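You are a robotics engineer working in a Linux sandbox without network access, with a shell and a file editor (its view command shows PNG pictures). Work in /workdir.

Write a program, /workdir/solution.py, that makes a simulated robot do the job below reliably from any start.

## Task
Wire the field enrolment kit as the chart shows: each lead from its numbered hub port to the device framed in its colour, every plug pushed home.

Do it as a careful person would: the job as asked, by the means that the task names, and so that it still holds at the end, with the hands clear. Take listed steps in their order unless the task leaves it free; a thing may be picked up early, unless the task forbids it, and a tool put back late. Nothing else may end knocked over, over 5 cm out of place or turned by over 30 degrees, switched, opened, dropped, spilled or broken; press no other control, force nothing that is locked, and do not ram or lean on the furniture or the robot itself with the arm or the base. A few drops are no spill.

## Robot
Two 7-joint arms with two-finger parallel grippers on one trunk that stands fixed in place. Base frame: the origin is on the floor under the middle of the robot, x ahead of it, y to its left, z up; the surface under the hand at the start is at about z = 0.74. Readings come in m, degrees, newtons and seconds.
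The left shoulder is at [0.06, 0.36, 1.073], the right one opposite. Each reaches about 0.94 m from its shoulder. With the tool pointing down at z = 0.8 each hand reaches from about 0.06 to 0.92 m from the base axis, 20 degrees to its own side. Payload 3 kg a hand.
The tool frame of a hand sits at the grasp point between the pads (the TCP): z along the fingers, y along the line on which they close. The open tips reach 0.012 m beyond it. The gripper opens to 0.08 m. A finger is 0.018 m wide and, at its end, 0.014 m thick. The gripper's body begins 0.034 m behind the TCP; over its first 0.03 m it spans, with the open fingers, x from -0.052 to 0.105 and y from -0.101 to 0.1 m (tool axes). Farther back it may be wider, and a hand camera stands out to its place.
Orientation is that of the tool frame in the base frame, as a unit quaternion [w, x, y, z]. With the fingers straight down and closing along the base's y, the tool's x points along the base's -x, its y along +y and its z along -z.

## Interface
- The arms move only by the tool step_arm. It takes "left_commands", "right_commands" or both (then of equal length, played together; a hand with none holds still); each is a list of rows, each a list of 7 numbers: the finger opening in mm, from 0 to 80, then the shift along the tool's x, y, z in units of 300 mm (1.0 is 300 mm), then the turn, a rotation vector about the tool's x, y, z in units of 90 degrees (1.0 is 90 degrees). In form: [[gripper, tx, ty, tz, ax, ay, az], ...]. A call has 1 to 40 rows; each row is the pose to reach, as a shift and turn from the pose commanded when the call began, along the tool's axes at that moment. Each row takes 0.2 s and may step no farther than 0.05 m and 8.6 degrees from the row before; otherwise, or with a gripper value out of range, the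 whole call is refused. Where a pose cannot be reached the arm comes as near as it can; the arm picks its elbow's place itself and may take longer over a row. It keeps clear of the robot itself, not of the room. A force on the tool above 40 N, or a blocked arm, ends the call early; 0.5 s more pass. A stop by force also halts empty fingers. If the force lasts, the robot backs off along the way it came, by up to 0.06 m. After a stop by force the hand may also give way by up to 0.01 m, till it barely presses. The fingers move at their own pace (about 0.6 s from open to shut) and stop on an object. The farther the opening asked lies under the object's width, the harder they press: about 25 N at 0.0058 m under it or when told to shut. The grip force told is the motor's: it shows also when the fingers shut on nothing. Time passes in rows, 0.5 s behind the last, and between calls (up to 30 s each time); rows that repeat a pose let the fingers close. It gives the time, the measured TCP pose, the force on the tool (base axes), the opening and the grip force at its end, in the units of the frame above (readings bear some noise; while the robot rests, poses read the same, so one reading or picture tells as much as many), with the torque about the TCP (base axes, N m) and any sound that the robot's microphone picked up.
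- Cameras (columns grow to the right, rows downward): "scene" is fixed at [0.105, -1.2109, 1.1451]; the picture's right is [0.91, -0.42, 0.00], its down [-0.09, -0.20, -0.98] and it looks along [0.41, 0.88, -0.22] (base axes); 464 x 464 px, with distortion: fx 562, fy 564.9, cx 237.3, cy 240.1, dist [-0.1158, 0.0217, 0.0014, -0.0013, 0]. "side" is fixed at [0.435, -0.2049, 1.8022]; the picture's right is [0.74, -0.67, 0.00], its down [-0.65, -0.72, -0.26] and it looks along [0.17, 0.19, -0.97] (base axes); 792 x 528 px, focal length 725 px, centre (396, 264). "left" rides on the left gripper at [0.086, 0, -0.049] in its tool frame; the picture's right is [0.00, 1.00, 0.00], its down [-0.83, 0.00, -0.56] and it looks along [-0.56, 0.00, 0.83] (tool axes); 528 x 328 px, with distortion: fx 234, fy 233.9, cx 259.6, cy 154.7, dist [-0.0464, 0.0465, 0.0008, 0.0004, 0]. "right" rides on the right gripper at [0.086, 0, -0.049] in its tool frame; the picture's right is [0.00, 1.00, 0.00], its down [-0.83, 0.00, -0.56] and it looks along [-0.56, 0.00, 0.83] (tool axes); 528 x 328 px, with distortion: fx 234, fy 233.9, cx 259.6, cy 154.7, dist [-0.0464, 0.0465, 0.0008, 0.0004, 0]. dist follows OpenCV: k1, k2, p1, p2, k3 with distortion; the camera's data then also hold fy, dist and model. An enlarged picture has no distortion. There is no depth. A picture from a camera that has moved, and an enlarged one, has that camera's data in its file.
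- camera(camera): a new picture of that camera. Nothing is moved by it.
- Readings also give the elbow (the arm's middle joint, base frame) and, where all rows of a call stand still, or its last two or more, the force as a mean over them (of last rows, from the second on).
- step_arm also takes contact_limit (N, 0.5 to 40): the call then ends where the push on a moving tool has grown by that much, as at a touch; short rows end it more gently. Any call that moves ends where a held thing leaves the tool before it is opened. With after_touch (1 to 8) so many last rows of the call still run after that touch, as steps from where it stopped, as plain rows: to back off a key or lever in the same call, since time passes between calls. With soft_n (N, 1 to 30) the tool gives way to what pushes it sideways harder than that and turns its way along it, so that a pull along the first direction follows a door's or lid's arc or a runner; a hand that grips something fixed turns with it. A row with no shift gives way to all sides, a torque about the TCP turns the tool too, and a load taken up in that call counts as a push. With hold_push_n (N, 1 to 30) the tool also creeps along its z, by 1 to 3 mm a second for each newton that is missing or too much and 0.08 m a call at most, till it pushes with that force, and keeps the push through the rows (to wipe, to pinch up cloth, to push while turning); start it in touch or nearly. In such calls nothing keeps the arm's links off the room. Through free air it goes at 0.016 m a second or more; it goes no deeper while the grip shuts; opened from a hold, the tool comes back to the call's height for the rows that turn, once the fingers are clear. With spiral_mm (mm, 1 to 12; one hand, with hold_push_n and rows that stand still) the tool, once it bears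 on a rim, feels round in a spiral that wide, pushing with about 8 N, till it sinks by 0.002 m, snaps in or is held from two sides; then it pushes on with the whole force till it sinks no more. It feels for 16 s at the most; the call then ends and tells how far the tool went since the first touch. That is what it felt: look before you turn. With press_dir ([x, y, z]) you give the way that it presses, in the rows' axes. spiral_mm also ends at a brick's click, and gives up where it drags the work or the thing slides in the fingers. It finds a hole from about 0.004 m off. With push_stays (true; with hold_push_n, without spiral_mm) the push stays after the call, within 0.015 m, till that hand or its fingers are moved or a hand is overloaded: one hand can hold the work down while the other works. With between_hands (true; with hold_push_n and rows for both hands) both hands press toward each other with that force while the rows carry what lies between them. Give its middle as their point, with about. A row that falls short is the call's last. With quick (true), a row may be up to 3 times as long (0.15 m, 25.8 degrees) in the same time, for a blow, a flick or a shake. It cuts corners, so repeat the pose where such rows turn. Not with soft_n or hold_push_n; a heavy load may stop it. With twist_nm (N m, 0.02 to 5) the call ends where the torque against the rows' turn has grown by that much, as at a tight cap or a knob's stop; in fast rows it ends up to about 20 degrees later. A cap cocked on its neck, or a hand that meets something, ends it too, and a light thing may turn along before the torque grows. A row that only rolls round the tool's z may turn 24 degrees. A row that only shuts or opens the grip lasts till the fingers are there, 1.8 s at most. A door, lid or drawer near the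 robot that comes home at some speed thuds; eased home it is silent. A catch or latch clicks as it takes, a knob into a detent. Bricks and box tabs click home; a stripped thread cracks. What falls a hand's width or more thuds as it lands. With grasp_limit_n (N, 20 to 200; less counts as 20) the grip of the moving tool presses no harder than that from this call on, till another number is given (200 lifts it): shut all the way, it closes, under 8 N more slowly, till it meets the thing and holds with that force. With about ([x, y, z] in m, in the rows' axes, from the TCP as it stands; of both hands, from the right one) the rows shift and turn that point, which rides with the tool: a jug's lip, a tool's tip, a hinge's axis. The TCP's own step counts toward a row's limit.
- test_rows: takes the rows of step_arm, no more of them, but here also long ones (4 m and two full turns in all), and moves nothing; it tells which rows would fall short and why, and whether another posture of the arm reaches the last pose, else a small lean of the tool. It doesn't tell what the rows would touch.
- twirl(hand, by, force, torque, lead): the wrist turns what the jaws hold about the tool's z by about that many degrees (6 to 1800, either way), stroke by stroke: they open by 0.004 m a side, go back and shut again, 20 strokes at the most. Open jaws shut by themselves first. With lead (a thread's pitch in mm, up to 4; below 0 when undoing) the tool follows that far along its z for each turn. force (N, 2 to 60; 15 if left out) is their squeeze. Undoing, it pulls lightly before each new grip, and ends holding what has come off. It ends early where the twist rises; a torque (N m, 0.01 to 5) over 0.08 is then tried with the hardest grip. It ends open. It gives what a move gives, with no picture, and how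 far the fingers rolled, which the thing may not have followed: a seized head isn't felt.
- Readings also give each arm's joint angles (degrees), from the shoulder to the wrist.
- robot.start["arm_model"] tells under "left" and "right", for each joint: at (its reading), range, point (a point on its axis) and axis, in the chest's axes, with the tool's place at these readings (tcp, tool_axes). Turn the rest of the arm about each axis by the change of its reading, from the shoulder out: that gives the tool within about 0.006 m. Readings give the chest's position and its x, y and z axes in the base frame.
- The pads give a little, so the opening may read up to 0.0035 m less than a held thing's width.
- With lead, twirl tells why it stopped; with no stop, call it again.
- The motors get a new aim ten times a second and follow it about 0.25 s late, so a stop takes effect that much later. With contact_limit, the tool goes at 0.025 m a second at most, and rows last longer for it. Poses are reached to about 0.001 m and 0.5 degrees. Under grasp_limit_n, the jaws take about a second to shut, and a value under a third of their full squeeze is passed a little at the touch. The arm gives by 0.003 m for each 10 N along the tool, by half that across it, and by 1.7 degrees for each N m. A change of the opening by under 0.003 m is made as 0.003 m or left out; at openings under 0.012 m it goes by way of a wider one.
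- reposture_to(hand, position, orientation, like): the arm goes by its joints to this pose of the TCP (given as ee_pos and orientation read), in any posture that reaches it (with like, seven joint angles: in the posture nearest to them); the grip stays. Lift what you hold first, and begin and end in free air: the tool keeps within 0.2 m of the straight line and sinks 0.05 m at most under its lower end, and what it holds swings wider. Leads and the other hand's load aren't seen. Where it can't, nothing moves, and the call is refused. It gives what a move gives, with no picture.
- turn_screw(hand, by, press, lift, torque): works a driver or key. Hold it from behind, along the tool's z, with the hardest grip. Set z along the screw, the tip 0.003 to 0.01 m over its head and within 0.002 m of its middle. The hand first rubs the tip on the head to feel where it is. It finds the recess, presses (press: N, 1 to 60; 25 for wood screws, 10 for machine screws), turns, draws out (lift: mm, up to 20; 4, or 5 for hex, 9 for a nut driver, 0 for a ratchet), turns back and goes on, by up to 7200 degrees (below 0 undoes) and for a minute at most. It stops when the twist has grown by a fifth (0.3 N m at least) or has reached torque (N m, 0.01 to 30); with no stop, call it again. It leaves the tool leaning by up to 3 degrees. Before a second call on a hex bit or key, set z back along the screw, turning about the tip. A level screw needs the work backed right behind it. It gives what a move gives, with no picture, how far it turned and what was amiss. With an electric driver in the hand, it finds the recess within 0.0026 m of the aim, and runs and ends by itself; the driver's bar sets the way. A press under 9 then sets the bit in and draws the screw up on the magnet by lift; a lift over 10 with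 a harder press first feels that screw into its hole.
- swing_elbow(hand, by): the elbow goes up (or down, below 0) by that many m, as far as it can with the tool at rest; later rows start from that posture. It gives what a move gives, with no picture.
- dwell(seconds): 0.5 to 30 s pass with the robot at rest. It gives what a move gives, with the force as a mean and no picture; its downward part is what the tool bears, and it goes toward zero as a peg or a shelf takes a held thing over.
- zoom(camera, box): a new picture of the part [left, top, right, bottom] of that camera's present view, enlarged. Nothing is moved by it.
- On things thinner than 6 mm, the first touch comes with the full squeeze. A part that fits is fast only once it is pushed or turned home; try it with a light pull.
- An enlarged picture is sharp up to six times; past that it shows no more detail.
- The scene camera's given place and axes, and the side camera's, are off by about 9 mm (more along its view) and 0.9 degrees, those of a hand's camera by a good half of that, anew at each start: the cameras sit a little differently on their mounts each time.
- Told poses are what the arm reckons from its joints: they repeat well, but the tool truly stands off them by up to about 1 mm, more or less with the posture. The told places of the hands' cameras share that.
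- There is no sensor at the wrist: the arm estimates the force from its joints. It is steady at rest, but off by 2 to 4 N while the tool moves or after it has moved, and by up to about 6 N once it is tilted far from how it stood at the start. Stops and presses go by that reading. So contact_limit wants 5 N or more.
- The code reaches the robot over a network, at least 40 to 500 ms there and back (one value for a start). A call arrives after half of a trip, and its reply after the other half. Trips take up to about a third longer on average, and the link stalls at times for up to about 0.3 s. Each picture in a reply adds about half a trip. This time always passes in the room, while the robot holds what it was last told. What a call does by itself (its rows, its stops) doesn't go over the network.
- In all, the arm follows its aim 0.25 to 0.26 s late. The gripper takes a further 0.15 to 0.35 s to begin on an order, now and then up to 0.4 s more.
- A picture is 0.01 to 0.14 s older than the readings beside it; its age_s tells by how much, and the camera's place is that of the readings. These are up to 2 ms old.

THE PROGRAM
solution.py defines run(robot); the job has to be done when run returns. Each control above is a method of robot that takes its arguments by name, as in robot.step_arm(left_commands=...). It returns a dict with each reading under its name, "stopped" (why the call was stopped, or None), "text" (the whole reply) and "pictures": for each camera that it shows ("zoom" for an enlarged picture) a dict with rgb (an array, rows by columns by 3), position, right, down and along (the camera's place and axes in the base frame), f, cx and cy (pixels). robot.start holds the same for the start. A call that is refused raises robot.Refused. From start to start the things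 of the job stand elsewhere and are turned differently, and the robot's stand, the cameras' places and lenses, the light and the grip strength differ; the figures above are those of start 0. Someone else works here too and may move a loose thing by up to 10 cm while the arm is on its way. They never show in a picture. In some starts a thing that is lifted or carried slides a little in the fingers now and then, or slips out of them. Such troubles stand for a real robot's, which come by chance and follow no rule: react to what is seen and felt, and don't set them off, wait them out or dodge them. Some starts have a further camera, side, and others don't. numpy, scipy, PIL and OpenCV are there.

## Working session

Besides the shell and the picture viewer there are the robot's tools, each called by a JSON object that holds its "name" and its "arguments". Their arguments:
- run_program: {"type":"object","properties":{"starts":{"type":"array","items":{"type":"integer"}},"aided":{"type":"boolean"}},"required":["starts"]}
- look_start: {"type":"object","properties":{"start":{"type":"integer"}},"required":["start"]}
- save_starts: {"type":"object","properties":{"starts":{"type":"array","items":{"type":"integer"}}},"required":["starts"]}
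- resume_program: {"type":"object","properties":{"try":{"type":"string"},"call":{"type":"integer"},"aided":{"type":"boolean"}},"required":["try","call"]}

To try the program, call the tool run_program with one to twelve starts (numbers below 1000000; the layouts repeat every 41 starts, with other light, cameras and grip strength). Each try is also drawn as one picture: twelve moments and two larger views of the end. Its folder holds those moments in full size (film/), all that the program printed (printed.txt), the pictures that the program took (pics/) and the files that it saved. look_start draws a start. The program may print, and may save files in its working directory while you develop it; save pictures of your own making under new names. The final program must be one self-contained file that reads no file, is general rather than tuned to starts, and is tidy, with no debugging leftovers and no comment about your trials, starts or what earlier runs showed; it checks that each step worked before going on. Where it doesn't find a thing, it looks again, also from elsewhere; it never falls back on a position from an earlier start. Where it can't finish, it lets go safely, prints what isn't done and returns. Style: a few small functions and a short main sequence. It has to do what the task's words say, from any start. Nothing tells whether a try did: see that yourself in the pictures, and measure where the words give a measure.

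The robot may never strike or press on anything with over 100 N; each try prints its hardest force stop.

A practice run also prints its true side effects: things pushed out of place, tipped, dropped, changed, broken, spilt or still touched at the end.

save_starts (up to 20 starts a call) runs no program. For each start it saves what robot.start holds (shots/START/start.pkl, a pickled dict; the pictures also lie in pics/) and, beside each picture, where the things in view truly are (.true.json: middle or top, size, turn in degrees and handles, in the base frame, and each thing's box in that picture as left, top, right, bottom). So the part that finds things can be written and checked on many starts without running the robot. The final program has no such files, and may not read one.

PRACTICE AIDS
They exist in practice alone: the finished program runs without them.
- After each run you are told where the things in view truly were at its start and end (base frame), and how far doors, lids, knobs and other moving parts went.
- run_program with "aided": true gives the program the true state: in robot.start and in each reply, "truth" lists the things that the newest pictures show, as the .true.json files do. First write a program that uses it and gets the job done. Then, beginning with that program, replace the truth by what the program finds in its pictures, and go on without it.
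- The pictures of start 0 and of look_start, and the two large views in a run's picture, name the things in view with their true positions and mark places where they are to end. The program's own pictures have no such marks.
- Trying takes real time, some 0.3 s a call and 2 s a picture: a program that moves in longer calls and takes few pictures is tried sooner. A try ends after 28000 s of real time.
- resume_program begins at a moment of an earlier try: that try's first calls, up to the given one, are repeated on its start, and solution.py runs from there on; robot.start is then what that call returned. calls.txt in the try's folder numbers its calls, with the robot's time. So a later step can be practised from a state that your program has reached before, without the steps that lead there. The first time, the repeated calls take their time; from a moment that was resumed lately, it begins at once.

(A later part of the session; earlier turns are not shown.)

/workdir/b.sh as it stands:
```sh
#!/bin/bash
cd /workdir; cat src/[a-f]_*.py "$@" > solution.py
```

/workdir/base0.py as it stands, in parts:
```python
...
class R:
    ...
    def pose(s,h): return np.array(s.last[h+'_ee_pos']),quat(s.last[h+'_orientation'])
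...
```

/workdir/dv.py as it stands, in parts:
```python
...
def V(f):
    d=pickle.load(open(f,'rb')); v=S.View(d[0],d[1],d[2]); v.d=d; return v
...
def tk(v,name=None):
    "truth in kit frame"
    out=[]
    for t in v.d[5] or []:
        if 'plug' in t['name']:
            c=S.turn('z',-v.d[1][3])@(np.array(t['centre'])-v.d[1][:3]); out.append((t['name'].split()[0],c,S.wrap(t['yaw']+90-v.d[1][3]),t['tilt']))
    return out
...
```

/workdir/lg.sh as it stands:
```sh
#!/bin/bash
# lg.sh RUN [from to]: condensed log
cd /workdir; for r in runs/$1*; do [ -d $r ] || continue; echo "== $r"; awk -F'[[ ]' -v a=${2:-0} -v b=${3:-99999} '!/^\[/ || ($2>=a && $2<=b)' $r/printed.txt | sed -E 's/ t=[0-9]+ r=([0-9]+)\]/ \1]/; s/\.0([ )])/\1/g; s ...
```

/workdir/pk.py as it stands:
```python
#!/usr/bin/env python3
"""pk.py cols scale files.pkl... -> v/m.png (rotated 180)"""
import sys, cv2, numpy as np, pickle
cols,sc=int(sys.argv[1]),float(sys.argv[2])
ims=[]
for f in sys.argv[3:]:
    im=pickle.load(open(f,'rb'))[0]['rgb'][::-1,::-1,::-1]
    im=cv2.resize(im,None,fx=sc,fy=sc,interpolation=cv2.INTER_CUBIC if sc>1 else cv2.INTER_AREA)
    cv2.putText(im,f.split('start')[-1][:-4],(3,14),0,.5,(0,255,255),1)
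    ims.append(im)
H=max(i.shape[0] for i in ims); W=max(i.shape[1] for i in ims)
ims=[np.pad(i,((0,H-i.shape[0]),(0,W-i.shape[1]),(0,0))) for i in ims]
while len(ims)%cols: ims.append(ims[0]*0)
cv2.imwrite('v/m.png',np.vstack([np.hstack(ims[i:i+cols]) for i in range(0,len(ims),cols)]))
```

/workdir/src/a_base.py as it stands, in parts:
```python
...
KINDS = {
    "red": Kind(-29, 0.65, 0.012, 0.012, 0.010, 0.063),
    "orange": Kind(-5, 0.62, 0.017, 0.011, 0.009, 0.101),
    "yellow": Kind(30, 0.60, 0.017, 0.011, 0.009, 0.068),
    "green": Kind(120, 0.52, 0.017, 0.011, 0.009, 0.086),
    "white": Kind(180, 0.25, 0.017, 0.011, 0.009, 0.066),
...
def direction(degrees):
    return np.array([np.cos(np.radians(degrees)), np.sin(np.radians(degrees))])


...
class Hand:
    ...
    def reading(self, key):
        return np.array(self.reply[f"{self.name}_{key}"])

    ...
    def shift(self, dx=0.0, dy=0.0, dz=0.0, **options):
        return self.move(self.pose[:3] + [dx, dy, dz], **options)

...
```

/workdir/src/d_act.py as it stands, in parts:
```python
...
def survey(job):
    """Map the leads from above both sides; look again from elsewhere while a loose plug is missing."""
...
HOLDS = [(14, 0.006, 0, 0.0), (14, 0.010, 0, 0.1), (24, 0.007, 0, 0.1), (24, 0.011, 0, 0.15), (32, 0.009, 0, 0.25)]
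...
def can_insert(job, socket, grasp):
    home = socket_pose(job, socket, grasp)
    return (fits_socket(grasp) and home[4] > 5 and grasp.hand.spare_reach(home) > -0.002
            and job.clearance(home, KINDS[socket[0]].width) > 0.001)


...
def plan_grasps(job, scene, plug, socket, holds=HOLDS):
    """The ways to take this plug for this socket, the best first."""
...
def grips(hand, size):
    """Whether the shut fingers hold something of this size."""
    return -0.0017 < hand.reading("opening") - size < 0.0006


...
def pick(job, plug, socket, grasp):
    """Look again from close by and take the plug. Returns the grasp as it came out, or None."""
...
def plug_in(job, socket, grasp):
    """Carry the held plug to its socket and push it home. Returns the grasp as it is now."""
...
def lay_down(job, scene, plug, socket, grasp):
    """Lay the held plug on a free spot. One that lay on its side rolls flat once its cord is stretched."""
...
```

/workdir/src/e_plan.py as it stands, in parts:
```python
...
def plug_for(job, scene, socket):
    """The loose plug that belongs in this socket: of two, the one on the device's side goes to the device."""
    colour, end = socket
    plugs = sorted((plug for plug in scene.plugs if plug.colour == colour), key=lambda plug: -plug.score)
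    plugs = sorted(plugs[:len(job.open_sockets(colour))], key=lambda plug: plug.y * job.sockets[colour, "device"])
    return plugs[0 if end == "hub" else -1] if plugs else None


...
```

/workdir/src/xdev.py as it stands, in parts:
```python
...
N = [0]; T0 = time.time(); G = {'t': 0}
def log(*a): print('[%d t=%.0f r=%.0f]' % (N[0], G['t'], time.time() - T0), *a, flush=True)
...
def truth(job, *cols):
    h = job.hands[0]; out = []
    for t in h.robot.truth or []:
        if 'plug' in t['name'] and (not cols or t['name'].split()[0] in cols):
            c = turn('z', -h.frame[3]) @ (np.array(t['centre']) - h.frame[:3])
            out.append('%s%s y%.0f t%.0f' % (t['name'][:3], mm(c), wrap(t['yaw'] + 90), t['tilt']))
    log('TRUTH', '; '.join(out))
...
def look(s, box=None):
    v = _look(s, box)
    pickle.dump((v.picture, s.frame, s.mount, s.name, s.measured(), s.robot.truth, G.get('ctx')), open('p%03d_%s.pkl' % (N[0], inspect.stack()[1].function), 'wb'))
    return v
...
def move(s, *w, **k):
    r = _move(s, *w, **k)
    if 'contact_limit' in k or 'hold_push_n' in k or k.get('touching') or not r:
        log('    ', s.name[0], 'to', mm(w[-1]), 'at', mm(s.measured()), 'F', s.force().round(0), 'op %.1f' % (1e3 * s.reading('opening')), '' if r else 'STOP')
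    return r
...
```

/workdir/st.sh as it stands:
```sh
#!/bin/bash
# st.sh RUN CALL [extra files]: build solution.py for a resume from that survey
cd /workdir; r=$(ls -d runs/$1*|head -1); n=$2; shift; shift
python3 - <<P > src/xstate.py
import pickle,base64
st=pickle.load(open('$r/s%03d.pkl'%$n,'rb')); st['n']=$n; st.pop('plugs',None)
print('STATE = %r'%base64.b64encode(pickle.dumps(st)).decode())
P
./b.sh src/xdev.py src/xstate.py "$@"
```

View /workdir/v/a.png

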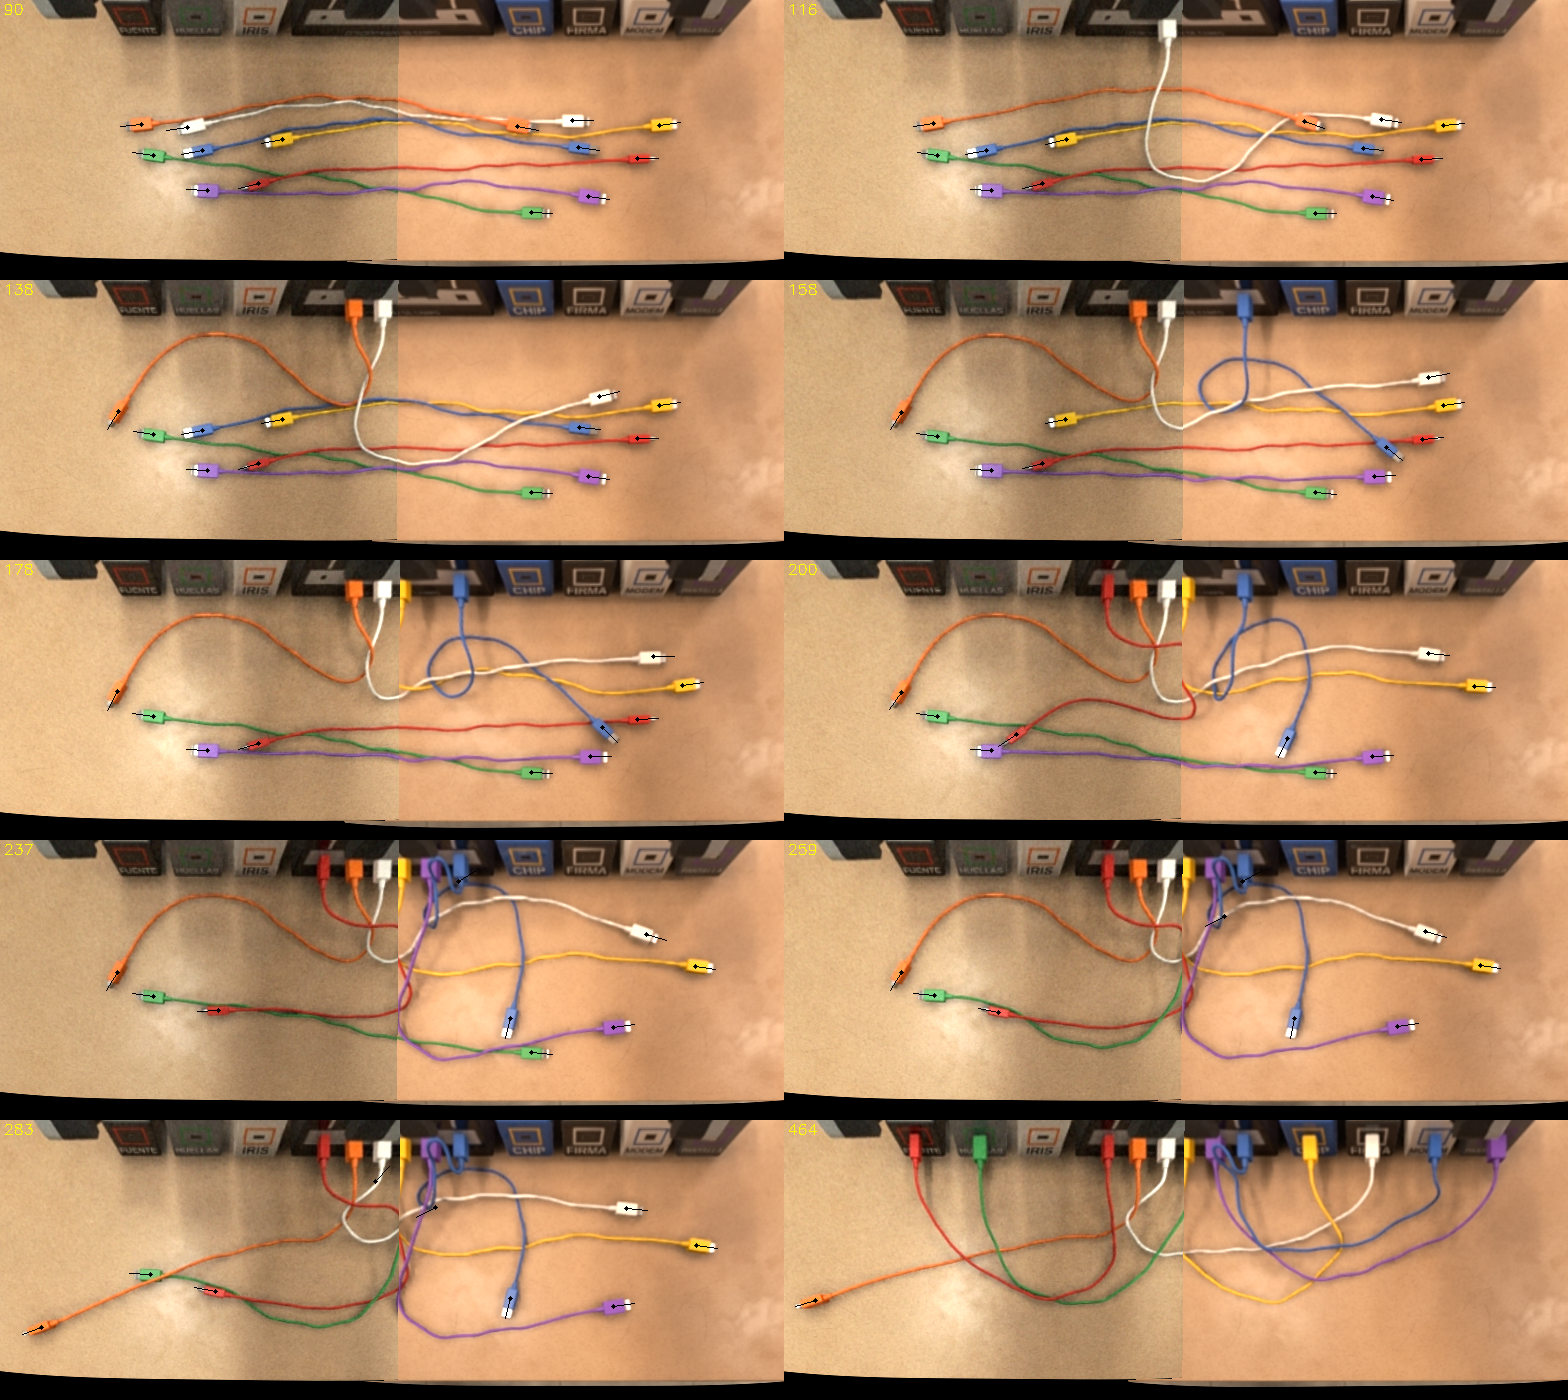

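```bash
cd /workdir && cat src/exp2.py && cat > src/exp3.py <<'E'

def tip_over(hand, kind, way):
    """Open the fingers round a plug that stands on its side and roll it over with a rising stroke of one pad."""
    aside = way * np.append(direction(hand.pose[3] + 90), 0.0)
    hand.shift(grip=46, hold=2)
    start = hand.pose[:3] + aside * (0.021 - kind.height / 2) + [0, 0, 0.002]
    hand.move(start, start + 0.032 * aside + [0, 0, 0.017], step=0.004)
    hand.shift(dz=0.05)


def experiment(job):
    socket = ('orange', 'device'); kind = KINDS['orange']
    way = 1 if N[0] == 283 and job.hands[0].robot.start['t'] < T_SPLIT else -1
    log('t', job.hands[0].robot.start['t'], 'way', way)
    for k in range(4):
        scene = survey(job); truth(job, 'orange')
        plug = plug_for(job, scene, socket)
        grasps = plan_grasps(job, scene, plug, socket, HOLDS[:2])
        grasps = [g for g in grasps if g.pose[5] == 0] or grasps
        g = pick(job, plug, socket, grasps[0])
        if not g: continue
        log('opening', g.hand.reading('opening'))
        if grips(g.hand, kind.width):
            plug_in(job, socket, g); g.hand.look(); truth(job, 'orange'); break
        tip_over(g.hand, kind, way)
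        g.hand.look(); truth(job, 'orange')
        if k == 1: way = -way
E
grep -E '^ *(283|297)\b' runs/014_start0/calls.txt | cut -c1-150; sed -n 1,3p runs/014_start0/calls.txt | cut -c1-200; grep -n 'survey ->' runs/014_start0/printed.txt | cut -c1-40 | sed -n 9,14p
```

```text
def reposture(hand, pose):
    to_base = turn('z', hand.frame[3])
    pos = hand.frame[:3] + to_base @ pose[:3]
    q = np.roll(Rotation.from_matrix(to_base @ tool_axes(*pose[3:])).as_quat(), 1)
    hand.reply = hand.robot.reposture_to(hand=hand.name, position=pos.tolist(), orientation=q.tolist(), like=[0, 0, 0, 110, 0, 70, 0])
    hand.pose = hand.measured()
    log('reposture', mm(hand.pose), js(hand))
def topple(job, hand, x, y, heading, way, across, high):
    d = direction(heading + 90 * way); yaw = wrap(heading + 90 * way)
    if abs(yaw) > 90: yaw = wrap(yaw + 180)
    p = np.array([x, y])
    a = [*(p - d * (across / 2 + 0.009 + 0.003)), 0.012 + 0.005, yaw, 0, 0]
    b = [*(p - d * (across / 2 + 0.009)), 0.012 + 0.005]
    c = [*(p - d * (across / 2 + 0.009 - across * 1.1)), 0.012 + 0.005 + 0.007]
    e = [*(p - d * (across / 2 + 0.009 - across * 1.1 - 0.006)), 0.012 + 0.005 + 0.007]
    travel(job, hand, np.array(a) + [0, 0, 0.03, 0, 0, 0], grip=0)
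    hand.move(a, step=0.01, hold=1, touching=True)
    hand.move(b, c, e, step=0.004, touching=True)
    hand.shift(dz=0.05)
def experiment(job):
    L, R = job.hands
    log(js(L), js(R))
    R.park(); log(js(R))
    reposture(R, R.pose)
    for x, y in ((-0.129, -0.267), (-0.183, -0.305)):
        travel(job, R, np.array(aim([x, y, 0.008], 0, 25, 0.14)), grip=80); log(js(R))
        R.look([210, 115, 316, 195])
    truth(job)
    topple(job, R, -0.129, -0.267, -95, -1, 0.011, 0.017)
    travel(job, R, np.array(aim([-0.15, -0.28, 0.008], 0, 10, 0.2)), grip=80); R.look([160, 90, 360, 220]); truth(job, 'white', 'blue')
    topple(job, R, -0.183, -0.305, -90, -1, 0.013, 0.015)
    travel(job, R, np.array(aim([-0.15, -0.28, 0.008], 0, 10, 0.2)), grip=80); R.look([160, 90, 360, 220]); truth(job, 'white', 'blue')
    for y, yaw in ((-0.27, -95), (-0.27, 0), (-0.18, -112), (0, 0), (0.27, 90), (0, 0), (0.27, 90), (-0.1, 0), (-0.3, -90), (-0.3, 0)):
        R.move([-0.16, y, 0.14, yaw, 14, 0]); log(y, yaw, mm(R.measured()), js(R))
        if y == -0.18: L.park()
283 535.7 s camera
297 560.4 s camera
1 4.1 s step_arm
2 6.4 s step_arm
3 6.5 s zoom
101:[237 t=440 r=890] survey -> 9: blu(-
116:[259 t=480 r=1000] survey -> 9: gre(
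123:[269 t=508 r=1025] survey -> 8: whi(
132:[283 t=536 r=1104] survey -> 9: whi(
141:[297 t=560 r=1146] survey -> 7: ora(
150:[311 t=586 r=1192] survey -> 7: gre(
```

```bash
cd /workdir && echo "T_SPLIT = 550" >> src/exp3.py && ./st.sh 014 283 src/exp3.py && python3 -c "import solution"
```

```text
(no output)
```

{"name": "resume_program", "arguments": {"try": "014_start0", "call": 283, "aided": true}}

```text
start 0: the program crashed; ended at 533 s after 4 calls; force stops 2, the hardest at 60 N; side effects: none; picture: runs/015_start0/film.png
truly, at the start (base frame, m): red lead middle [0.596, -0.178, 0.743]; red plug middle [0.572, 0.092, 0.746], turned 15.0 degrees; red plug middle [0.607, -0.451, 0.746], turned -178.0 degrees; green lead middle [0.574, -0.031, 0.743]; green plug middle [0.613, 0.239, 0.745], turned -6.0 degrees; green plug middle [0.531, -0.299, 0.745], turned 178.0 degrees; orange lead middle [0.753, -0.018, 0.743]; orange plug middle [0.759, 0.254, 0.745], turned -2.0 degrees; orange plug middle [0.742, -0.291, 0.748], turned 175.0 degrees; yellow lead middle [0.693, -0.207, 0.743]; yellow plug middle [0.64, 0.058, 0.745], turned 9.0 degrees; yellow plug middle [0.738, -0.471, 0.745], turned 175.0 degrees; white lead middle [0.743, -0.09, 0.743]; white plug middle [0.735, 0.182, 0.745], turned 2.0 degrees; white plug middle [0.752, -0.363, 0.745], turned -179.0 degrees; blue lead middle [0.694, -0.1, 0.744]
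truly, at the end (base frame, m): red lead middle [0.654, -0.038, 0.762]; red plug middle [0.585, 0.143, 0.746], turned 11.0 degrees; red plug middle [0.77, 0.014, 0.78], turned -90.0 degrees; green lead middle [0.572, -0.03, 0.743]; green plug middle [0.613, 0.239, 0.745], turned -7.0 degrees; green plug middle [0.542, -0.3, 0.745], turned -180.0 degrees; orange lead middle [0.719, 0.081, 0.751]; orange plug middle [0.648, 0.279, 0.748], turned 29.0 degrees; orange plug middle [0.769, -0.025, 0.781], turned -87.0 degrees; yellow lead middle [0.67, -0.264, 0.751]; yellow plug middle [0.768, -0.138, 0.78], turned -90.0 degrees; yellow plug middle [0.657, -0.516, 0.745], turned -175.0 degrees; white lead middle [0.675, -0.215, 0.753]; white plug middle [0.769, -0.062, 0.78], turned -91.0 degrees; white plug middle [0.698, -0.472, 0.745], turned -177.0 degrees; blue lead middle [0.697, -0.239, 0.752]
[283 t=0 r=662] t 529.1 way 1
[287 t=533 r=667] survey -> 8: ora(-136 381 144 0.87) gre(-172 341 82 0.95) red(-199 243 102 0.95) whi(-85 -379 -87 0.84) yel(-128 -415 -84 0.96) blu(-157 -310 -126 0.94) pur(-216 -326 -86 1.00) gre(-243 -200 -88 0.99) ^ora8
[287 t=533 r=667] TRUTH ora(-136.2 379.3 8.4) y119 t90; ora(-15.2 75.3 41.4) y3 t88
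Traceback (most recent call last):
  File "solution.py", line 1093, in run
    if 'experiment' in globals(): return experiment(job)
                                         ~~~~~~~~~~^^^^^
  File "solution.py", line 1122, in experiment
    g = pick(job, plug, socket, grasps[0])
                                ~~~~~~^^^
IndexError: list index out of range
```

{"name": "resume_program", "arguments": {"try": "014_start0", "call": 297, "aided": true}}

```text
start 0: the program crashed; ended at 558 s after 4 calls; force stops 0; side effects: none; picture: runs/016_start0/film.png
truly, at the start (base frame, m): red lead middle [0.596, -0.178, 0.743]; red plug middle [0.572, 0.092, 0.746], turned 15.0 degrees; red plug middle [0.607, -0.451, 0.746], turned -178.0 degrees; green lead middle [0.574, -0.031, 0.743]; green plug middle [0.613, 0.239, 0.745], turned -6.0 degrees; green plug middle [0.531, -0.299, 0.745], turned 178.0 degrees; orange lead middle [0.753, -0.018, 0.743]; orange plug middle [0.759, 0.254, 0.745], turned -2.0 degrees; orange plug middle [0.742, -0.291, 0.748], turned 175.0 degrees; yellow lead middle [0.693, -0.207, 0.743]; yellow plug middle [0.64, 0.058, 0.745], turned 9.0 degrees; yellow plug middle [0.738, -0.471, 0.745], turned 175.0 degrees; white lead middle [0.743, -0.09, 0.743]; white plug middle [0.735, 0.182, 0.745], turned 2.0 degrees; white plug middle [0.752, -0.363, 0.745], turned -179.0 degrees; blue lead middle [0.694, -0.1, 0.744]
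truly, at the end (base frame, m): red lead middle [0.654, -0.038, 0.762]; red plug middle [0.585, 0.143, 0.746], turned 11.0 degrees; red plug middle [0.77, 0.014, 0.78], turned -90.0 degrees; green lead middle [0.572, -0.03, 0.743]; green plug middle [0.613, 0.239, 0.745], turned -7.0 degrees; green plug middle [0.542, -0.3, 0.745], turned -180.0 degrees; orange lead middle [0.719, 0.081, 0.751]; orange plug middle [0.648, 0.279, 0.748], turned 29.0 degrees; orange plug middle [0.769, -0.025, 0.781], turned -87.0 degrees; yellow lead middle [0.67, -0.264, 0.751]; yellow plug middle [0.768, -0.138, 0.78], turned -90.0 degrees; yellow plug middle [0.657, -0.516, 0.745], turned -175.0 degrees; white lead middle [0.675, -0.215, 0.753]; white plug middle [0.769, -0.062, 0.78], turned -91.0 degrees; white plug middle [0.698, -0.472, 0.745], turned -177.0 degrees; blue lead middle [0.697, -0.239, 0.752]
[283 t=0 r=17] t 553.9 way -1
[287 t=558 r=22] survey -> 8: ora(-135 380 147 0.87) gre(-172 340 82 0.96) red(-199 243 101 0.97) whi(-84 -374 -82 0.89) yel(-128 -415 -85 0.95) blu(-156 -309 -126 0.94) pur(-216 -326 -88 1.00) gre(-242 -200 -89 0.99) ^ora8
[287 t=558 r=22] TRUTH ora(-136.2 379.3 8.4) y119 t90; ora(-15.2 75.3 41.4) y3 t88
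Traceback (most recent call last):
  File "solution.py", line 1093, in run
    if 'experiment' in globals(): return experiment(job)
                                         ~~~~~~~~~~^^^^^
  File "solution.py", line 1122, in experiment
    g = pick(job, plug, socket, grasps[0])
                                ~~~~~~^^^
IndexError: list index out of range
```

```bash
cd /workdir; ls -ld --time-style=full-iso runs/01[5-9]*
```

```text
drwxr-xr-x 4 agent agent 4096 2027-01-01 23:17:34.663166033 +0000 runs/015_start0
drwxr-xr-x 4 agent agent 4096 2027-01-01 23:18:29.143168638 +0000 runs/016_start0
```

```bash
cd /workdir && python3 - <<'E'
from dv import *
for f in ['runs/014_start0/p116_survey.pkl','runs/014_start0/p138_survey.pkl','runs/014_start0/p464_survey.pkl','runs/015_start0/p287_survey.pkl','runs/015_start0/p285_survey.pkl']:
    v=V(f); print(f, ['%s %s y%.0f t%.0f'%(n,(c*1e3).round(1),y,t) for n,c,y,t in tk(v)])
E
python3 pk.py 2 1.5 runs/015_start0/p28{5,7}_survey.pkl; grep -n -i "force\|stop" runs/015_start0/calls.txt | head
```

```text
runs/014_start0/p116_survey.pkl ['red [-212.5  192.1    6.7] y105 t89', 'red [-177.5 -350.9    6.7] y-88 t90', 'green [-171.5  339.1    5.7] y82 t90', 'green [-253.5 -198.9    5.7] y-92 t90', 'orange [-126.5  347.1    5.7] y100 t90', 'orange [-123.5 -186.9    8.7] y-108 t90', 'yellow [-149.5  159.1    5.7] y101 t90', 'yellow [-129.5 -382.9    5.7] y-85 t90', 'white [-15.5  38.1  41.7] y-0 t88', 'white [-121.5 -291.9    5.7] y-99 t90']
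runs/014_start0/p138_survey.pkl ['red [-212.5  192.1    6.7] y105 t89', 'red [-177.5 -350.9    6.7] y-88 t90', 'green [-171.5  339.1    5.7] y82 t90', 'green [-253.5 -198.9    5.7] y-92 t90', 'orange [-138.5  389.1    8.7] y128 t90', 'orange [-15.5  76.1  41.7] y-0 t86', 'yellow [-149.5  159.1    5.7] y101 t90', 'yellow [-129.5 -382.9    5.7] y-83 t90', 'white [-15.5  38.1  40.7] y-0 t89', 'white [-118.5 -295.9    6.7] y-77 t89']
runs/014_start0/p464_survey.pkl ['red [-14.5 360.1  40.7] y-0 t90', 'red [-15.5 113.1  40.7] y1 t91', 'green [-16.5 277.1  40.7] y-0 t91', 'green [-16.5   0.1  39.7] y-0 t92', 'orange [-208.5  513.1    8.7] y89 t90', 'orange [-15.5  75.1  40.7] y2 t91', 'yellow [-15.5 -37.9  40.7] y-2 t91', 'yellow [ -16.5 -197.9   39.7] y2 t92', 'white [-15.5  38.1  40.7] y-2 t90', 'white [ -15.5 -277.9   40.7] y-0 t90']
runs/015_start0/p287_survey.pkl ['red [-199.5  243.1    6.7] y101 t90', 'red [-14.5 114.1  40.7] y-0 t91', 'green [-171.5  339.1    5.7] y83 t90', 'green [-242.5 -199.9    5.7] y-90 t90', 'orange [-136.5  379.1    8.7] y119 t90', 'orange [-15.5  75.1  41.7] y3 t88', 'yellow [-16.5 -37.9  40.7] y-0 t90', 'yellow [-127.5 -415.9    5.7] y-85 t90', 'white [-15.5  38.1  40.7] y-1 t90', 'white [ -86.5 -371.9    5.7] y-87 t90']
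runs/015_start0/p285_survey.pkl ['red [-199.2  243.3    6.4] y101 t90', 'red [-14.2 114.3  40.4] y-0 t91', 'green [-171.2  339.3    5.4] y83 t90', 'green [-242.3 -199.7    5.4] y-90 t90', 'orange [-136.2  379.3    8.4] y119 t90', 'orange [-15.2  75.3  41.4] y3 t88', 'yellow [-16.2 -37.7  40.4] y-0 t90', 'yellow [-127.3 -415.7    5.4] y-85 t90', 'white [-15.2  38.3  40.4] y-1 t90', 'white [ -86.3 -371.7    5.4] y-87 t90']
```

View /workdir/v/m.png

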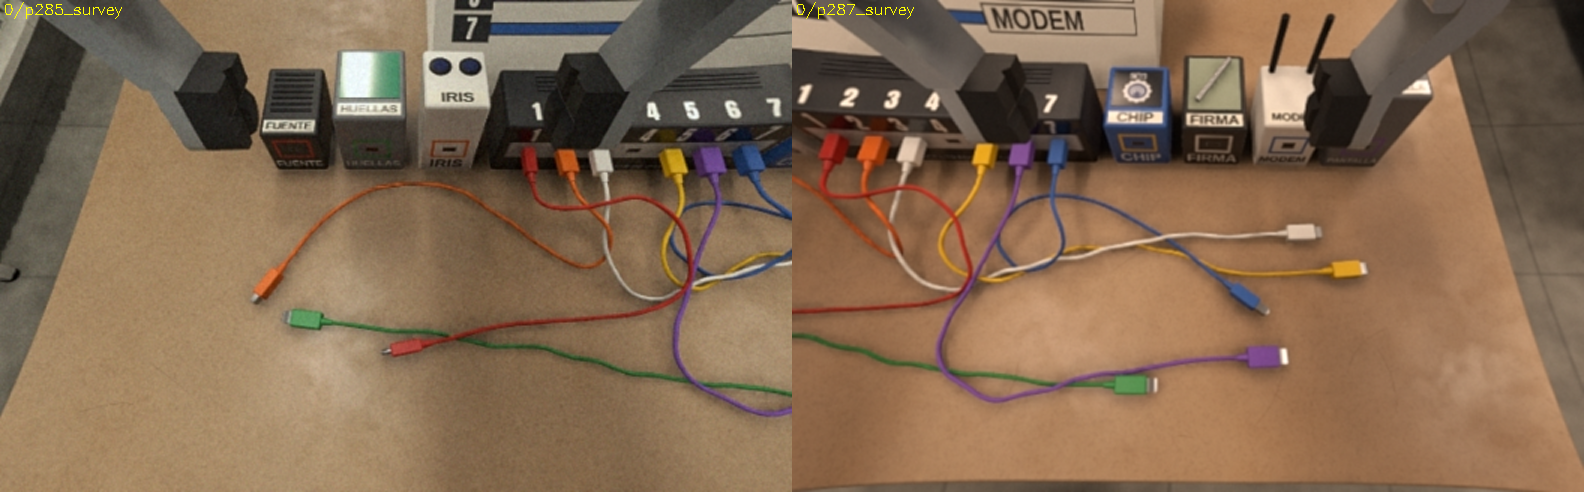

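```bash
cd /workdir && cat > src/exp3.py <<'E'

def tip_over(hand, kind, way):
    """Open the fingers round a plug that stands on its side and roll it over with a rising stroke of one pad."""
    aside = way * np.append(direction(hand.pose[3] + 90), 0.0)
    hand.shift(grip=46, hold=2)
    start = hand.pose[:3] + aside * (0.021 - kind.height / 2) + [0, 0, 0.002]
    hand.move(start, start + 0.032 * aside + [0, 0, 0.017], step=0.004)
    hand.shift(dz=0.05)


def experiment(job):
    job.done.discard(('green', 'hub'))
    way = 1 if job.hands[0].robot.start['t'] < 550 else -1
    log('t', job.hands[0].robot.start['t'], 'way', way)
    for colour in ('orange', 'blue'):
      socket = (colour, 'device'); kind = KINDS[colour]
      for k in range(4):
        scene = survey(job); truth(job, 'orange')
        plug = plug_for(job, scene, socket)
        grasps = plan_grasps(job, scene, plug, socket, [h for h in HOLDS if 0 < h[1] < 0.015])
        grasps = [g for g in grasps if g.pose[5] == 0 and g.pose[3] > -170] or grasps
        g = pick(job, plug, socket, grasps[0])
        if not g: continue
        log('opening', g.hand.reading('opening'))
        if grips(g.hand, kind.width):
            if can_insert(job, socket, g):
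                plug_in(job, socket, g); g.hand.look(); truth(job, 'orange'); break
            lay_down(job, scene, plug, socket, g); continue
        tip_over(g.hand, kind, way)
        g.hand.look(); truth(job, 'orange')
        if k == 1: way = -way
E
./st.sh 014 283 src/exp3.py && python3 -c "import solution"
```

```text
(no output)
```

{"name": "resume_program", "arguments": {"try": "014_start0", "call": 283, "aided": true}}

```text
start 0: the program ran to its end; ended at 713 s after 100 calls; force stops 0; side effects: none; picture: runs/017_start0/film.png
truly, at the start (base frame, m): red lead middle [0.596, -0.178, 0.743]; red plug middle [0.572, 0.092, 0.746], turned 15.0 degrees; red plug middle [0.607, -0.451, 0.746], turned -178.0 degrees; green lead middle [0.574, -0.031, 0.743]; green plug middle [0.613, 0.239, 0.745], turned -6.0 degrees; green plug middle [0.531, -0.299, 0.745], turned 178.0 degrees; orange lead middle [0.753, -0.018, 0.743]; orange plug middle [0.759, 0.254, 0.745], turned -2.0 degrees; orange plug middle [0.742, -0.291, 0.748], turned 175.0 degrees; yellow lead middle [0.693, -0.207, 0.743]; yellow plug middle [0.64, 0.058, 0.745], turned 9.0 degrees; yellow plug middle [0.738, -0.471, 0.745], turned 175.0 degrees; white lead middle [0.743, -0.09, 0.743]; white plug middle [0.735, 0.182, 0.745], turned 2.0 degrees; white plug middle [0.752, -0.363, 0.745], turned -179.0 degrees; blue lead middle [0.694, -0.1, 0.744]
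truly, at the end (base frame, m): red lead middle [0.654, -0.038, 0.762]; red plug middle [0.585, 0.143, 0.746], turned 25.0 degrees; red plug middle [0.77, 0.014, 0.78], turned -90.0 degrees; green lead middle [0.571, -0.035, 0.743]; green plug middle [0.606, 0.235, 0.745], turned -3.0 degrees; green plug middle [0.537, -0.305, 0.745], turned 179.0 degrees; orange lead middle [0.709, 0.087, 0.751]; orange plug middle [0.629, 0.295, 0.748], turned 19.0 degrees; orange plug middle [0.769, -0.026, 0.781], turned -86.0 degrees; yellow lead middle [0.663, -0.274, 0.749]; yellow plug middle [0.768, -0.138, 0.78], turned -91.0 degrees; yellow plug middle [0.658, -0.529, 0.745], turned 170.0 degrees; white lead middle [0.687, -0.205, 0.751]; white plug middle [0.769, -0.062, 0.78], turned -91.0 degrees; white plug middle [0.706, -0.454, 0.745], turned 174.0 degrees; blue lead middle [0.71, -0.182, 0.749]
 ora(-155.2 395.3 8.4) y109 t90; ora(-15.2 74.3 41.4) y4 t88
[352 t=631 r=171] survey -> 8: yel(-127 -425 -99 0.96) blu(-172 -293 -142 0.98) ^ora8
[352 t=631 r=171] TRUTH ora(-155.2 395.3 8.4) y109 t90; ora(-15.2 74.3 41.4) y4 t88
[352 t=631 r=171] pick blu(-172 -293 -142 0.98) ('blue', 'device') right (-170.0 -291.5 17.1 38.0 8.0 -0.0) back 3 spin 180 cost 1.24
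[356 t=637 r=176]      r to (-167.6 -288.5 14.1 38.0 8.0 -0.0) at (-167.6 -288.4 13.9 38.2 7.8 0.2) F [-0. -0. -0.] op 20.2 
[357 t=639 r=179]      r to (-167.6 -288.5 14.1) at (-167.6 -288.5 13.8 38.1 7.9 0.1) F [-0. -1.  0.] op 14.4 
[357 t=639 r=179] pick -> right (-167.6 -288.5 13.8 38.1 7.9 0.1) back 3 spin 180 cost 1.21
[357 t=639 r=179] opening 0.0144
[357 t=639 r=179] lay_down blu(-172 -293 -142 0.98)
[357 t=639 r=179] free_spot -> ('(-192.6 -118.2 13.8 38.0 7.9 0.0)', False)
[359 t=652 r=252]      r to (-192.6 -118.2 60.0 38.0 7.9 0.0) at (-192.0 -118.3 59.8 38.1 7.9 0.1) F [ 0. -0. -1.] op 14.4 
[361 t=654 r=265]      r to (-192.1 -117.9 13.8) at (-192.0 -117.7 14.1 38.0 7.9 0.1) F [-1.  2.  1.] op 14.4 
[367 t=664 r=280] survey -> 8: whi(-76 -356 -92 0.85) blu(-196 -120 -176 0.92) ^ora8
[367 t=664 r=280] TRUTH ora(-155.2 395.3 8.4) y109 t90; ora(-15.2 74.3 41.4) y4 t88
[367 t=664 r=280] pick blu(-196 -120 -176 0.92) ('blue', 'device') right (-190.3 -119.2 17.8 184.0 14.0 0.0) back 6 spin 0 cost 0.02
[371 t=679 r=295]       > right hand out of reach, approached as far as the arm can: row 12 (row 12: joint 7 at its end (1 is at the shoulder); short by 0.001 m and 6.0 degrees
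[372 t=680 r=296]       > right hand out of reach, approached as far as the arm can: row 1 (row 1: joint 7 at its end (1 is at the shoulder); short by 0.009 m and 1.0 degrees)
[372 t=680 r=296] pick -> None
[373 t=681 r=297]       > right hand out of reach, approached as far as the arm can: row 1 (row 1: joint 7 at its end (1 is at the shoulder); short by 0.017 m and 0.0 degrees)
[374 t=689 r=306] unwind right J[-49,77,80,112,-88,88,-209] J[77,55,-65,115,47,52,78]
[378 t=697 r=315] survey -> 8:  ^ora8
[378 t=697 r=315] TRUTH ora(-155.2 395.3 8.4) y109 t90; ora(-15.2 74.3 41.4) y4 t88
[378 t=697 r=315] pick blu(-197 -120 -176 0.92) ('blue', 'device') right (-190.7 -119.9 17.8 184.0 14.0 0.0) back 6 spin 0 cost 0.02
[382 t=712 r=329]       > right hand out of reach, approached as far as the arm can: row 12 (row 12: joint 7 at its end (1 is at the shoulder); short by 0.001 m and 5.0 degrees
[383 t=713 r=330] pick -> None
```

{"name": "resume_program", "arguments": {"try": "014_start0", "call": 297, "aided": true}}

```text
start 0: the program ran to its end; ended at 714 s after 105 calls; force stops 0; side effects: none; picture: runs/018_start0/film.png
truly, at the start (base frame, m): red lead middle [0.596, -0.178, 0.743]; red plug middle [0.572, 0.092, 0.746], turned 15.0 degrees; red plug middle [0.607, -0.451, 0.746], turned -178.0 degrees; green lead middle [0.574, -0.031, 0.743]; green plug middle [0.613, 0.239, 0.745], turned -6.0 degrees; green plug middle [0.531, -0.299, 0.745], turned 178.0 degrees; orange lead middle [0.753, -0.018, 0.743]; orange plug middle [0.759, 0.254, 0.745], turned -2.0 degrees; orange plug middle [0.742, -0.291, 0.748], turned 175.0 degrees; yellow lead middle [0.693, -0.207, 0.743]; yellow plug middle [0.64, 0.058, 0.745], turned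 9.0 degrees; yellow plug middle [0.738, -0.471, 0.745], turned 175.0 degrees; white lead middle [0.743, -0.09, 0.743]; white plug middle [0.735, 0.182, 0.745], turned 2.0 degrees; white plug middle [0.752, -0.363, 0.745], turned -179.0 degrees; blue lead middle [0.694, -0.1, 0.744]
truly, at the end (base frame, m): red lead middle [0.654, -0.038, 0.761]; red plug middle [0.585, 0.143, 0.746], turned 11.0 degrees; red plug middle [0.77, 0.014, 0.78], turned -90.0 degrees; green lead middle [0.57, -0.03, 0.743]; green plug middle [0.582, 0.239, 0.745], turned 10.0 degrees; green plug middle [0.541, -0.3, 0.745], turned -180.0 degrees; orange lead middle [0.71, 0.085, 0.751]; orange plug middle [0.628, 0.291, 0.748], turned 25.0 degrees; orange plug middle [0.769, -0.026, 0.781], turned -86.0 degrees; yellow lead middle [0.677, -0.294, 0.749]; yellow plug middle [0.768, -0.138, 0.78], turned -91.0 degrees; yellow plug middle [0.701, -0.548, 0.745], turned 172.0 degrees; white lead middle [0.685, -0.221, 0.751]; white plug middle [0.769, -0.062, 0.78], turned -91.0 degrees; white plug middle [0.722, -0.477, 0.745], turned -177.0 degrees; blue lead middle [0.7, -0.262, 0.751]
96) blu(-137 -321 -111 0.86) ^ora8
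[352 t=652 r=180] TRUTH ora(-156.2 391.3 8.4) y113 t90; ora(-15.2 74.3 41.4) y4 t88
[352 t=652 r=180] pick blu(-137 -321 -111 0.86) ('blue', 'device') right (-135.2 -315.7 17.8 -111.0 14.0 0.0) back 6 spin 0 cost 0.12
[356 t=660 r=189]      r to (-138.2 -320.4 14.8 -111.0 14.0 0.0) at (-138.0 -320.2 14.9 -111.4 14.0 0.2) F [ 1.  0. -1.] op 20.0 
[357 t=661 r=192]      r to (-138.1 -320.3 14.9) at (-137.9 -320.2 14.7 -111.4 14.0 0.2) F [ 1.  1. -1.] op 12.5 
[357 t=661 r=192] pick -> right (-137.9 -320.2 14.7 -111.4 14.0 0.2) back 6 spin 0 cost 0.01
[357 t=661 r=192] opening 0.0125
[361 t=667 r=230] TRUTH ora(-156.2 391.3 8.4) y115 t90; ora(-15.2 74.3 41.4) y4 t88
[365 t=674 r=238] survey -> 8: whi(-58 -382 -83 0.81) yel(-88 -442 -111 0.94) blu(-119 -330 -113 0.77) ^ora8
[365 t=674 r=238] TRUTH ora(-156.2 391.3 8.4) y115 t90; ora(-15.2 74.3 41.4) y4 t88
[365 t=674 r=238] pick blu(-119 -330 -113 0.77) ('blue', 'device') right (-116.3 -324.1 17.8 -113.0 14.0 0.0) back 6 spin 0 cost 0.08
[369 t=682 r=247]      r to (-119.4 -329.1 14.8 -112.0 14.0 0.0) at (-119.0 -328.5 15.0 -111.9 13.9 -0.1) F [-1. -0.  1.] op 19.8 
[370 t=684 r=251]      r to (-119.3 -328.9 14.9) at (-119.0 -328.5 15.0 -111.9 13.9 -0.1) F [-0. -0.  1.] op 12.5 
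[370 t=684 r=251] pick -> right (-119.0 -328.5 15.0 -111.9 13.9 -0.1) back 6 spin 0 cost 0.02
[370 t=684 r=251] opening 0.0125
[374 t=690 r=266] TRUTH ora(-156.2 391.3 8.4) y115 t90; ora(-15.2 74.3 41.4) y4 t88
[378 t=696 r=274] survey -> 8: blu(-137 -319 -129 0.94) ^ora8
[378 t=696 r=274] TRUTH ora(-156.2 391.3 8.4) y115 t90; ora(-15.2 74.3 41.4) y4 t88
[378 t=696 r=274] pick blu(-137 -319 -129 0.94) ('blue', 'device') right (-135.1 -317.0 17.1 51.0 8.0 -0.0) back 3 spin 180 cost 1.24
[382 t=703 r=281]      r to (-134.1 -313.7 14.1 51.0 8.0 -0.0) at (-134.0 -313.4 14.6 50.8 8.0 -0.1) F [-1. -1. -2.] op 19.8 
[383 t=705 r=285]      r to (-134.1 -313.6 14.3) at (-134.1 -313.4 14.6 50.8 8.0 -0.1) F [-1. -1. -1.] op 14.4 
[383 t=705 r=285] pick -> right (-134.1 -313.4 14.6 50.8 8.0 -0.1) back 3 spin 180 cost 1.20
[383 t=705 r=285] opening 0.0144
[383 t=705 r=285] lay_down blu(-137 -319 -129 0.94)
[383 t=705 r=285] free_spot -> ('(-118.1 -357.7 14.6 51.0 8.0 0.0)', False)
[384 t=709 r=310]      r to (-118.1 -357.7 60.0 51.0 8.0 0.0) at (-118.2 -358.3 59.9 50.9 8.0 -0.1) F [ 1.  0. -2.] op 14.4 
[386 t=711 r=324]      r to (-118.1 -358.1 14.6) at (-117.9 -357.3 14.3 50.9 8.0 -0.1) F [-2. -0.  1.] op 14.4
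```

```bash
cd /workdir && for r in 017 018; do W=170 ./lg.sh $r 0 353 | grep -E 'TRUTH|opening|pick |survey' | sed 's/; ora(-15.*//' ; done; python3 pk.py 4 0.75 runs/017_start0/p*_experiment.pkl runs/018_start0/p*_experiment.pkl
```

```text
[287 6] survey -> 8: ora(-136 381 144 0.87) gre(-172 340 83 0.95) red(-199 243 102 0.95) whi(-84 -374 -83 0.89) yel(-128 -415 -85 0.95) blu(-156 -310 -126 0.94) pur(-216 
[287 6] TRUTH ora(-136.2 379.3 8.4) y119 t90
[287 6] pick ora(-136 381 144 0.87) ('orange', 'device') left (-133.6 379.6 14.1 -36 8 0) back 3 spin 180 cost 1.20
[292 14] pick -> left (-130.4 374.4 13.8 -33.1 8.2 -0.2) back 3 spin 180 cost 1.20
[292 14] opening 0.0106
[296 28] TRUTH ora(-125.2 401.3 8.4) y107 t90
[300 34] survey -> 8: ora(-125 402 138 0.90) ^ora8
[300 34] TRUTH ora(-125.2 401.3 8.4) y107 t90
[300 34] pick ora(-125 402 138 0.90) ('orange', 'device') left (-122.4 400.3 14.1 -42 8 0) back 3 spin 180 cost 1.20
[305 43] pick -> left (-121.5 396.7 14.4 -42.9 7.9 0) back -9 spin 180 cost 1.24
[305 43] opening 0.0104
[309 58] TRUTH ora(-110.2 419.3 8.4) y93 t90
[313 64] survey -> 8: ora(-109 421 123 0.92) ^ora8
[313 64] TRUTH ora(-110.2 419.3 8.4) y93 t90
[313 64] pick ora(-109 421 123 0.92) ('orange', 'device') left (-107.4 418.5 14.1 -57 8 0) back 3 spin 180 cost 1.20
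[318 71] pick -> left (-106.2 413.7 14 -54.8 8.2 0.1) back 3 spin 180 cost 1.20
[318 71] opening 0.0104
[322 81] TRUTH ora(-133.2 408.3 8.4) y99 t90
[326 88] survey -> 8: ora(-133 410 133 0.91) ^ora8
[326 88] TRUTH ora(-133.2 408.3 8.4) y99 t90
[326 88] pick ora(-133 410 133 0.91) ('orange', 'device') left (-131.3 407.8 14.1 -47 8 0) back 3 spin 180 cost 1.20
[331 98] pick -> left (-127.3 402.6 15.4 -51 14.1 -0) back 10 spin 0 cost 0.07
[331 98] opening 0.0106
[335 117] TRUTH ora(-155.2 395.3 8.4) y109 t90
[339 124] survey -> 8: ora(-155 397 141 0.90) gre(-179 336 85 0.95) pur(-215 -330 -84 1.00) gre(-248 -205 -92 0.99) ^ora8
[339 124] TRUTH ora(-155.2 395.3 8.4) y109 t90
[339 124] pick blu(-157 -310 -126 0.93) ('blue', 'device') right (-154.9 -307.6 17.1 -126 8 0) back 3 spin 0 cost 1.37
[344 142] pick -> right (-158.4 -311.1 14.6 -125.9 8.1 -0.1) back 3 spin 0 cost 1.24
[344 142] opening 0.0125
[348 164] TRUTH ora(-155.2 395.3 8.4) y109 t90
[352 171] survey -> 8: yel(-127 -425 -99 0.96) blu(-172 -293 -142 0.98) ^ora8
[352 171] TRUTH ora(-155.2 395.3 8.4) y109 t90
[352 171] pick blu(-172 -293 -142 0.98) ('blue', 'device') right (-170 -291.5 17.1 38 8 -0) back 3 spin 180 cost 1.24
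[287 6] survey -> 8: ora(-135 380 146 0.89) gre(-172 341 82 0.95) red(-199 243 100 0.98) whi(-85 -374 -82 0.90) yel(-128 -415 -86 0.97) blu(-157 -310 -127 0.95) pur(-216 
[287 6] TRUTH ora(-136.2 379.3 8.4) y119 t90
[287 6] pick ora(-135 380 146 0.89) ('orange', 'device') left (-132.5 378.7 14.1 -34 8 0) back 3 spin 180 cost 1.20
[292 16] pick -> left (-130.3 375.2 13.7 -32.7 7.8 0) back 3 spin 180 cost 1.20
[292 16] opening 0.0106
[296 33] TRUTH ora(-154.2 360.3 8.4) y129 t90
[300 39] survey -> 8: ora(-153 361 157 0.86) gre(-180 340 85 0.97) ^ora8
[300 39] TRUTH ora(-154.2 360.3 8.4) y129 t90
[300 39] pick ora(-153 361 157 0.86) ('orange', 'device') left (-149.9 359.8 14.1 -23 8 0) back 3 spin 180 cost 1.20
[305 48] pick -> left (-147.7 357.8 14.7 -21.6 8.2 0) back 3 spin 180 cost 1.20
[305 48] opening 0.0104
[309 68] TRUTH ora(-169.2 340.3 8.4) y141 t90
[313 74] survey -> 8: ora(-168 340 166 0.81) gre(-202 340 98 0.96) ^ora8
[313 74] TRUTH ora(-169.2 340.3 8.4) y141 t90
[313 74] pick ora(-168 340 166 0.81) ('orange', 'device') left (-165.1 339.6 14.1 -14 8 0) back 3 spin 180 cost 1.20
[318 83] pick -> left (-162.3 337.9 14.4 -13.2 7.9 -0.2) back 3 spin 180 cost 1.20
[318 83] opening 0.0104
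[322 96] TRUTH ora(-166.2 365.3 8.4) y130 t90
[326 102] survey -> 8: ora(-166 366 154 0.90) ^ora8
[326 102] TRUTH ora(-166.2 365.3 8.4) y130 t90
[326 102] pick ora(-166 366 154 0.90) ('orange', 'device') left (-163.3 364.7 14.1 -26 8 0) back 3 spin 180 cost 1.20
[331 111] pick -> left (-159.6 361.4 14.3 -22.8 8 -0) back 3 spin 180 cost 1.20
[331 111] opening 0.0106
[335 121] TRUTH ora(-156.2 391.3 8.4) y112 t90
[339 128] survey -> 8: ora(-157 392 141 0.90) ^ora8
[339 128] TRUTH ora(-156.2 391.3 8.4) y112 t90
[339 128] pick blu(-156 -310 -125 0.94) ('blue', 'device') right (-154.6 -307.2 17.1 -125 8 0) back 3 spin 0 cost 1.38
[344 142] pick -> right (-157.8 -310.4 15.8 -125.7 7.7 -0.1) back 3 spin 0 cost 1.25
[344 142] opening 0.0125
[348 172] TRUTH ora(-156.2 391.3 8.4) y113 t90
[352 180] survey -> 8: yel(-124 -425 -103 0.96) blu(-137 -321 -111 0.86) ^ora8
[352 180] TRUTH ora(-156.2 391.3 8.4) y113 t90
[352 180] pick blu(-137 -321 -111 0.86) ('blue', 'device') right (-135.2 -315.7 17.8 -111 14 0) back 6 spin 0 cost 0.12
```

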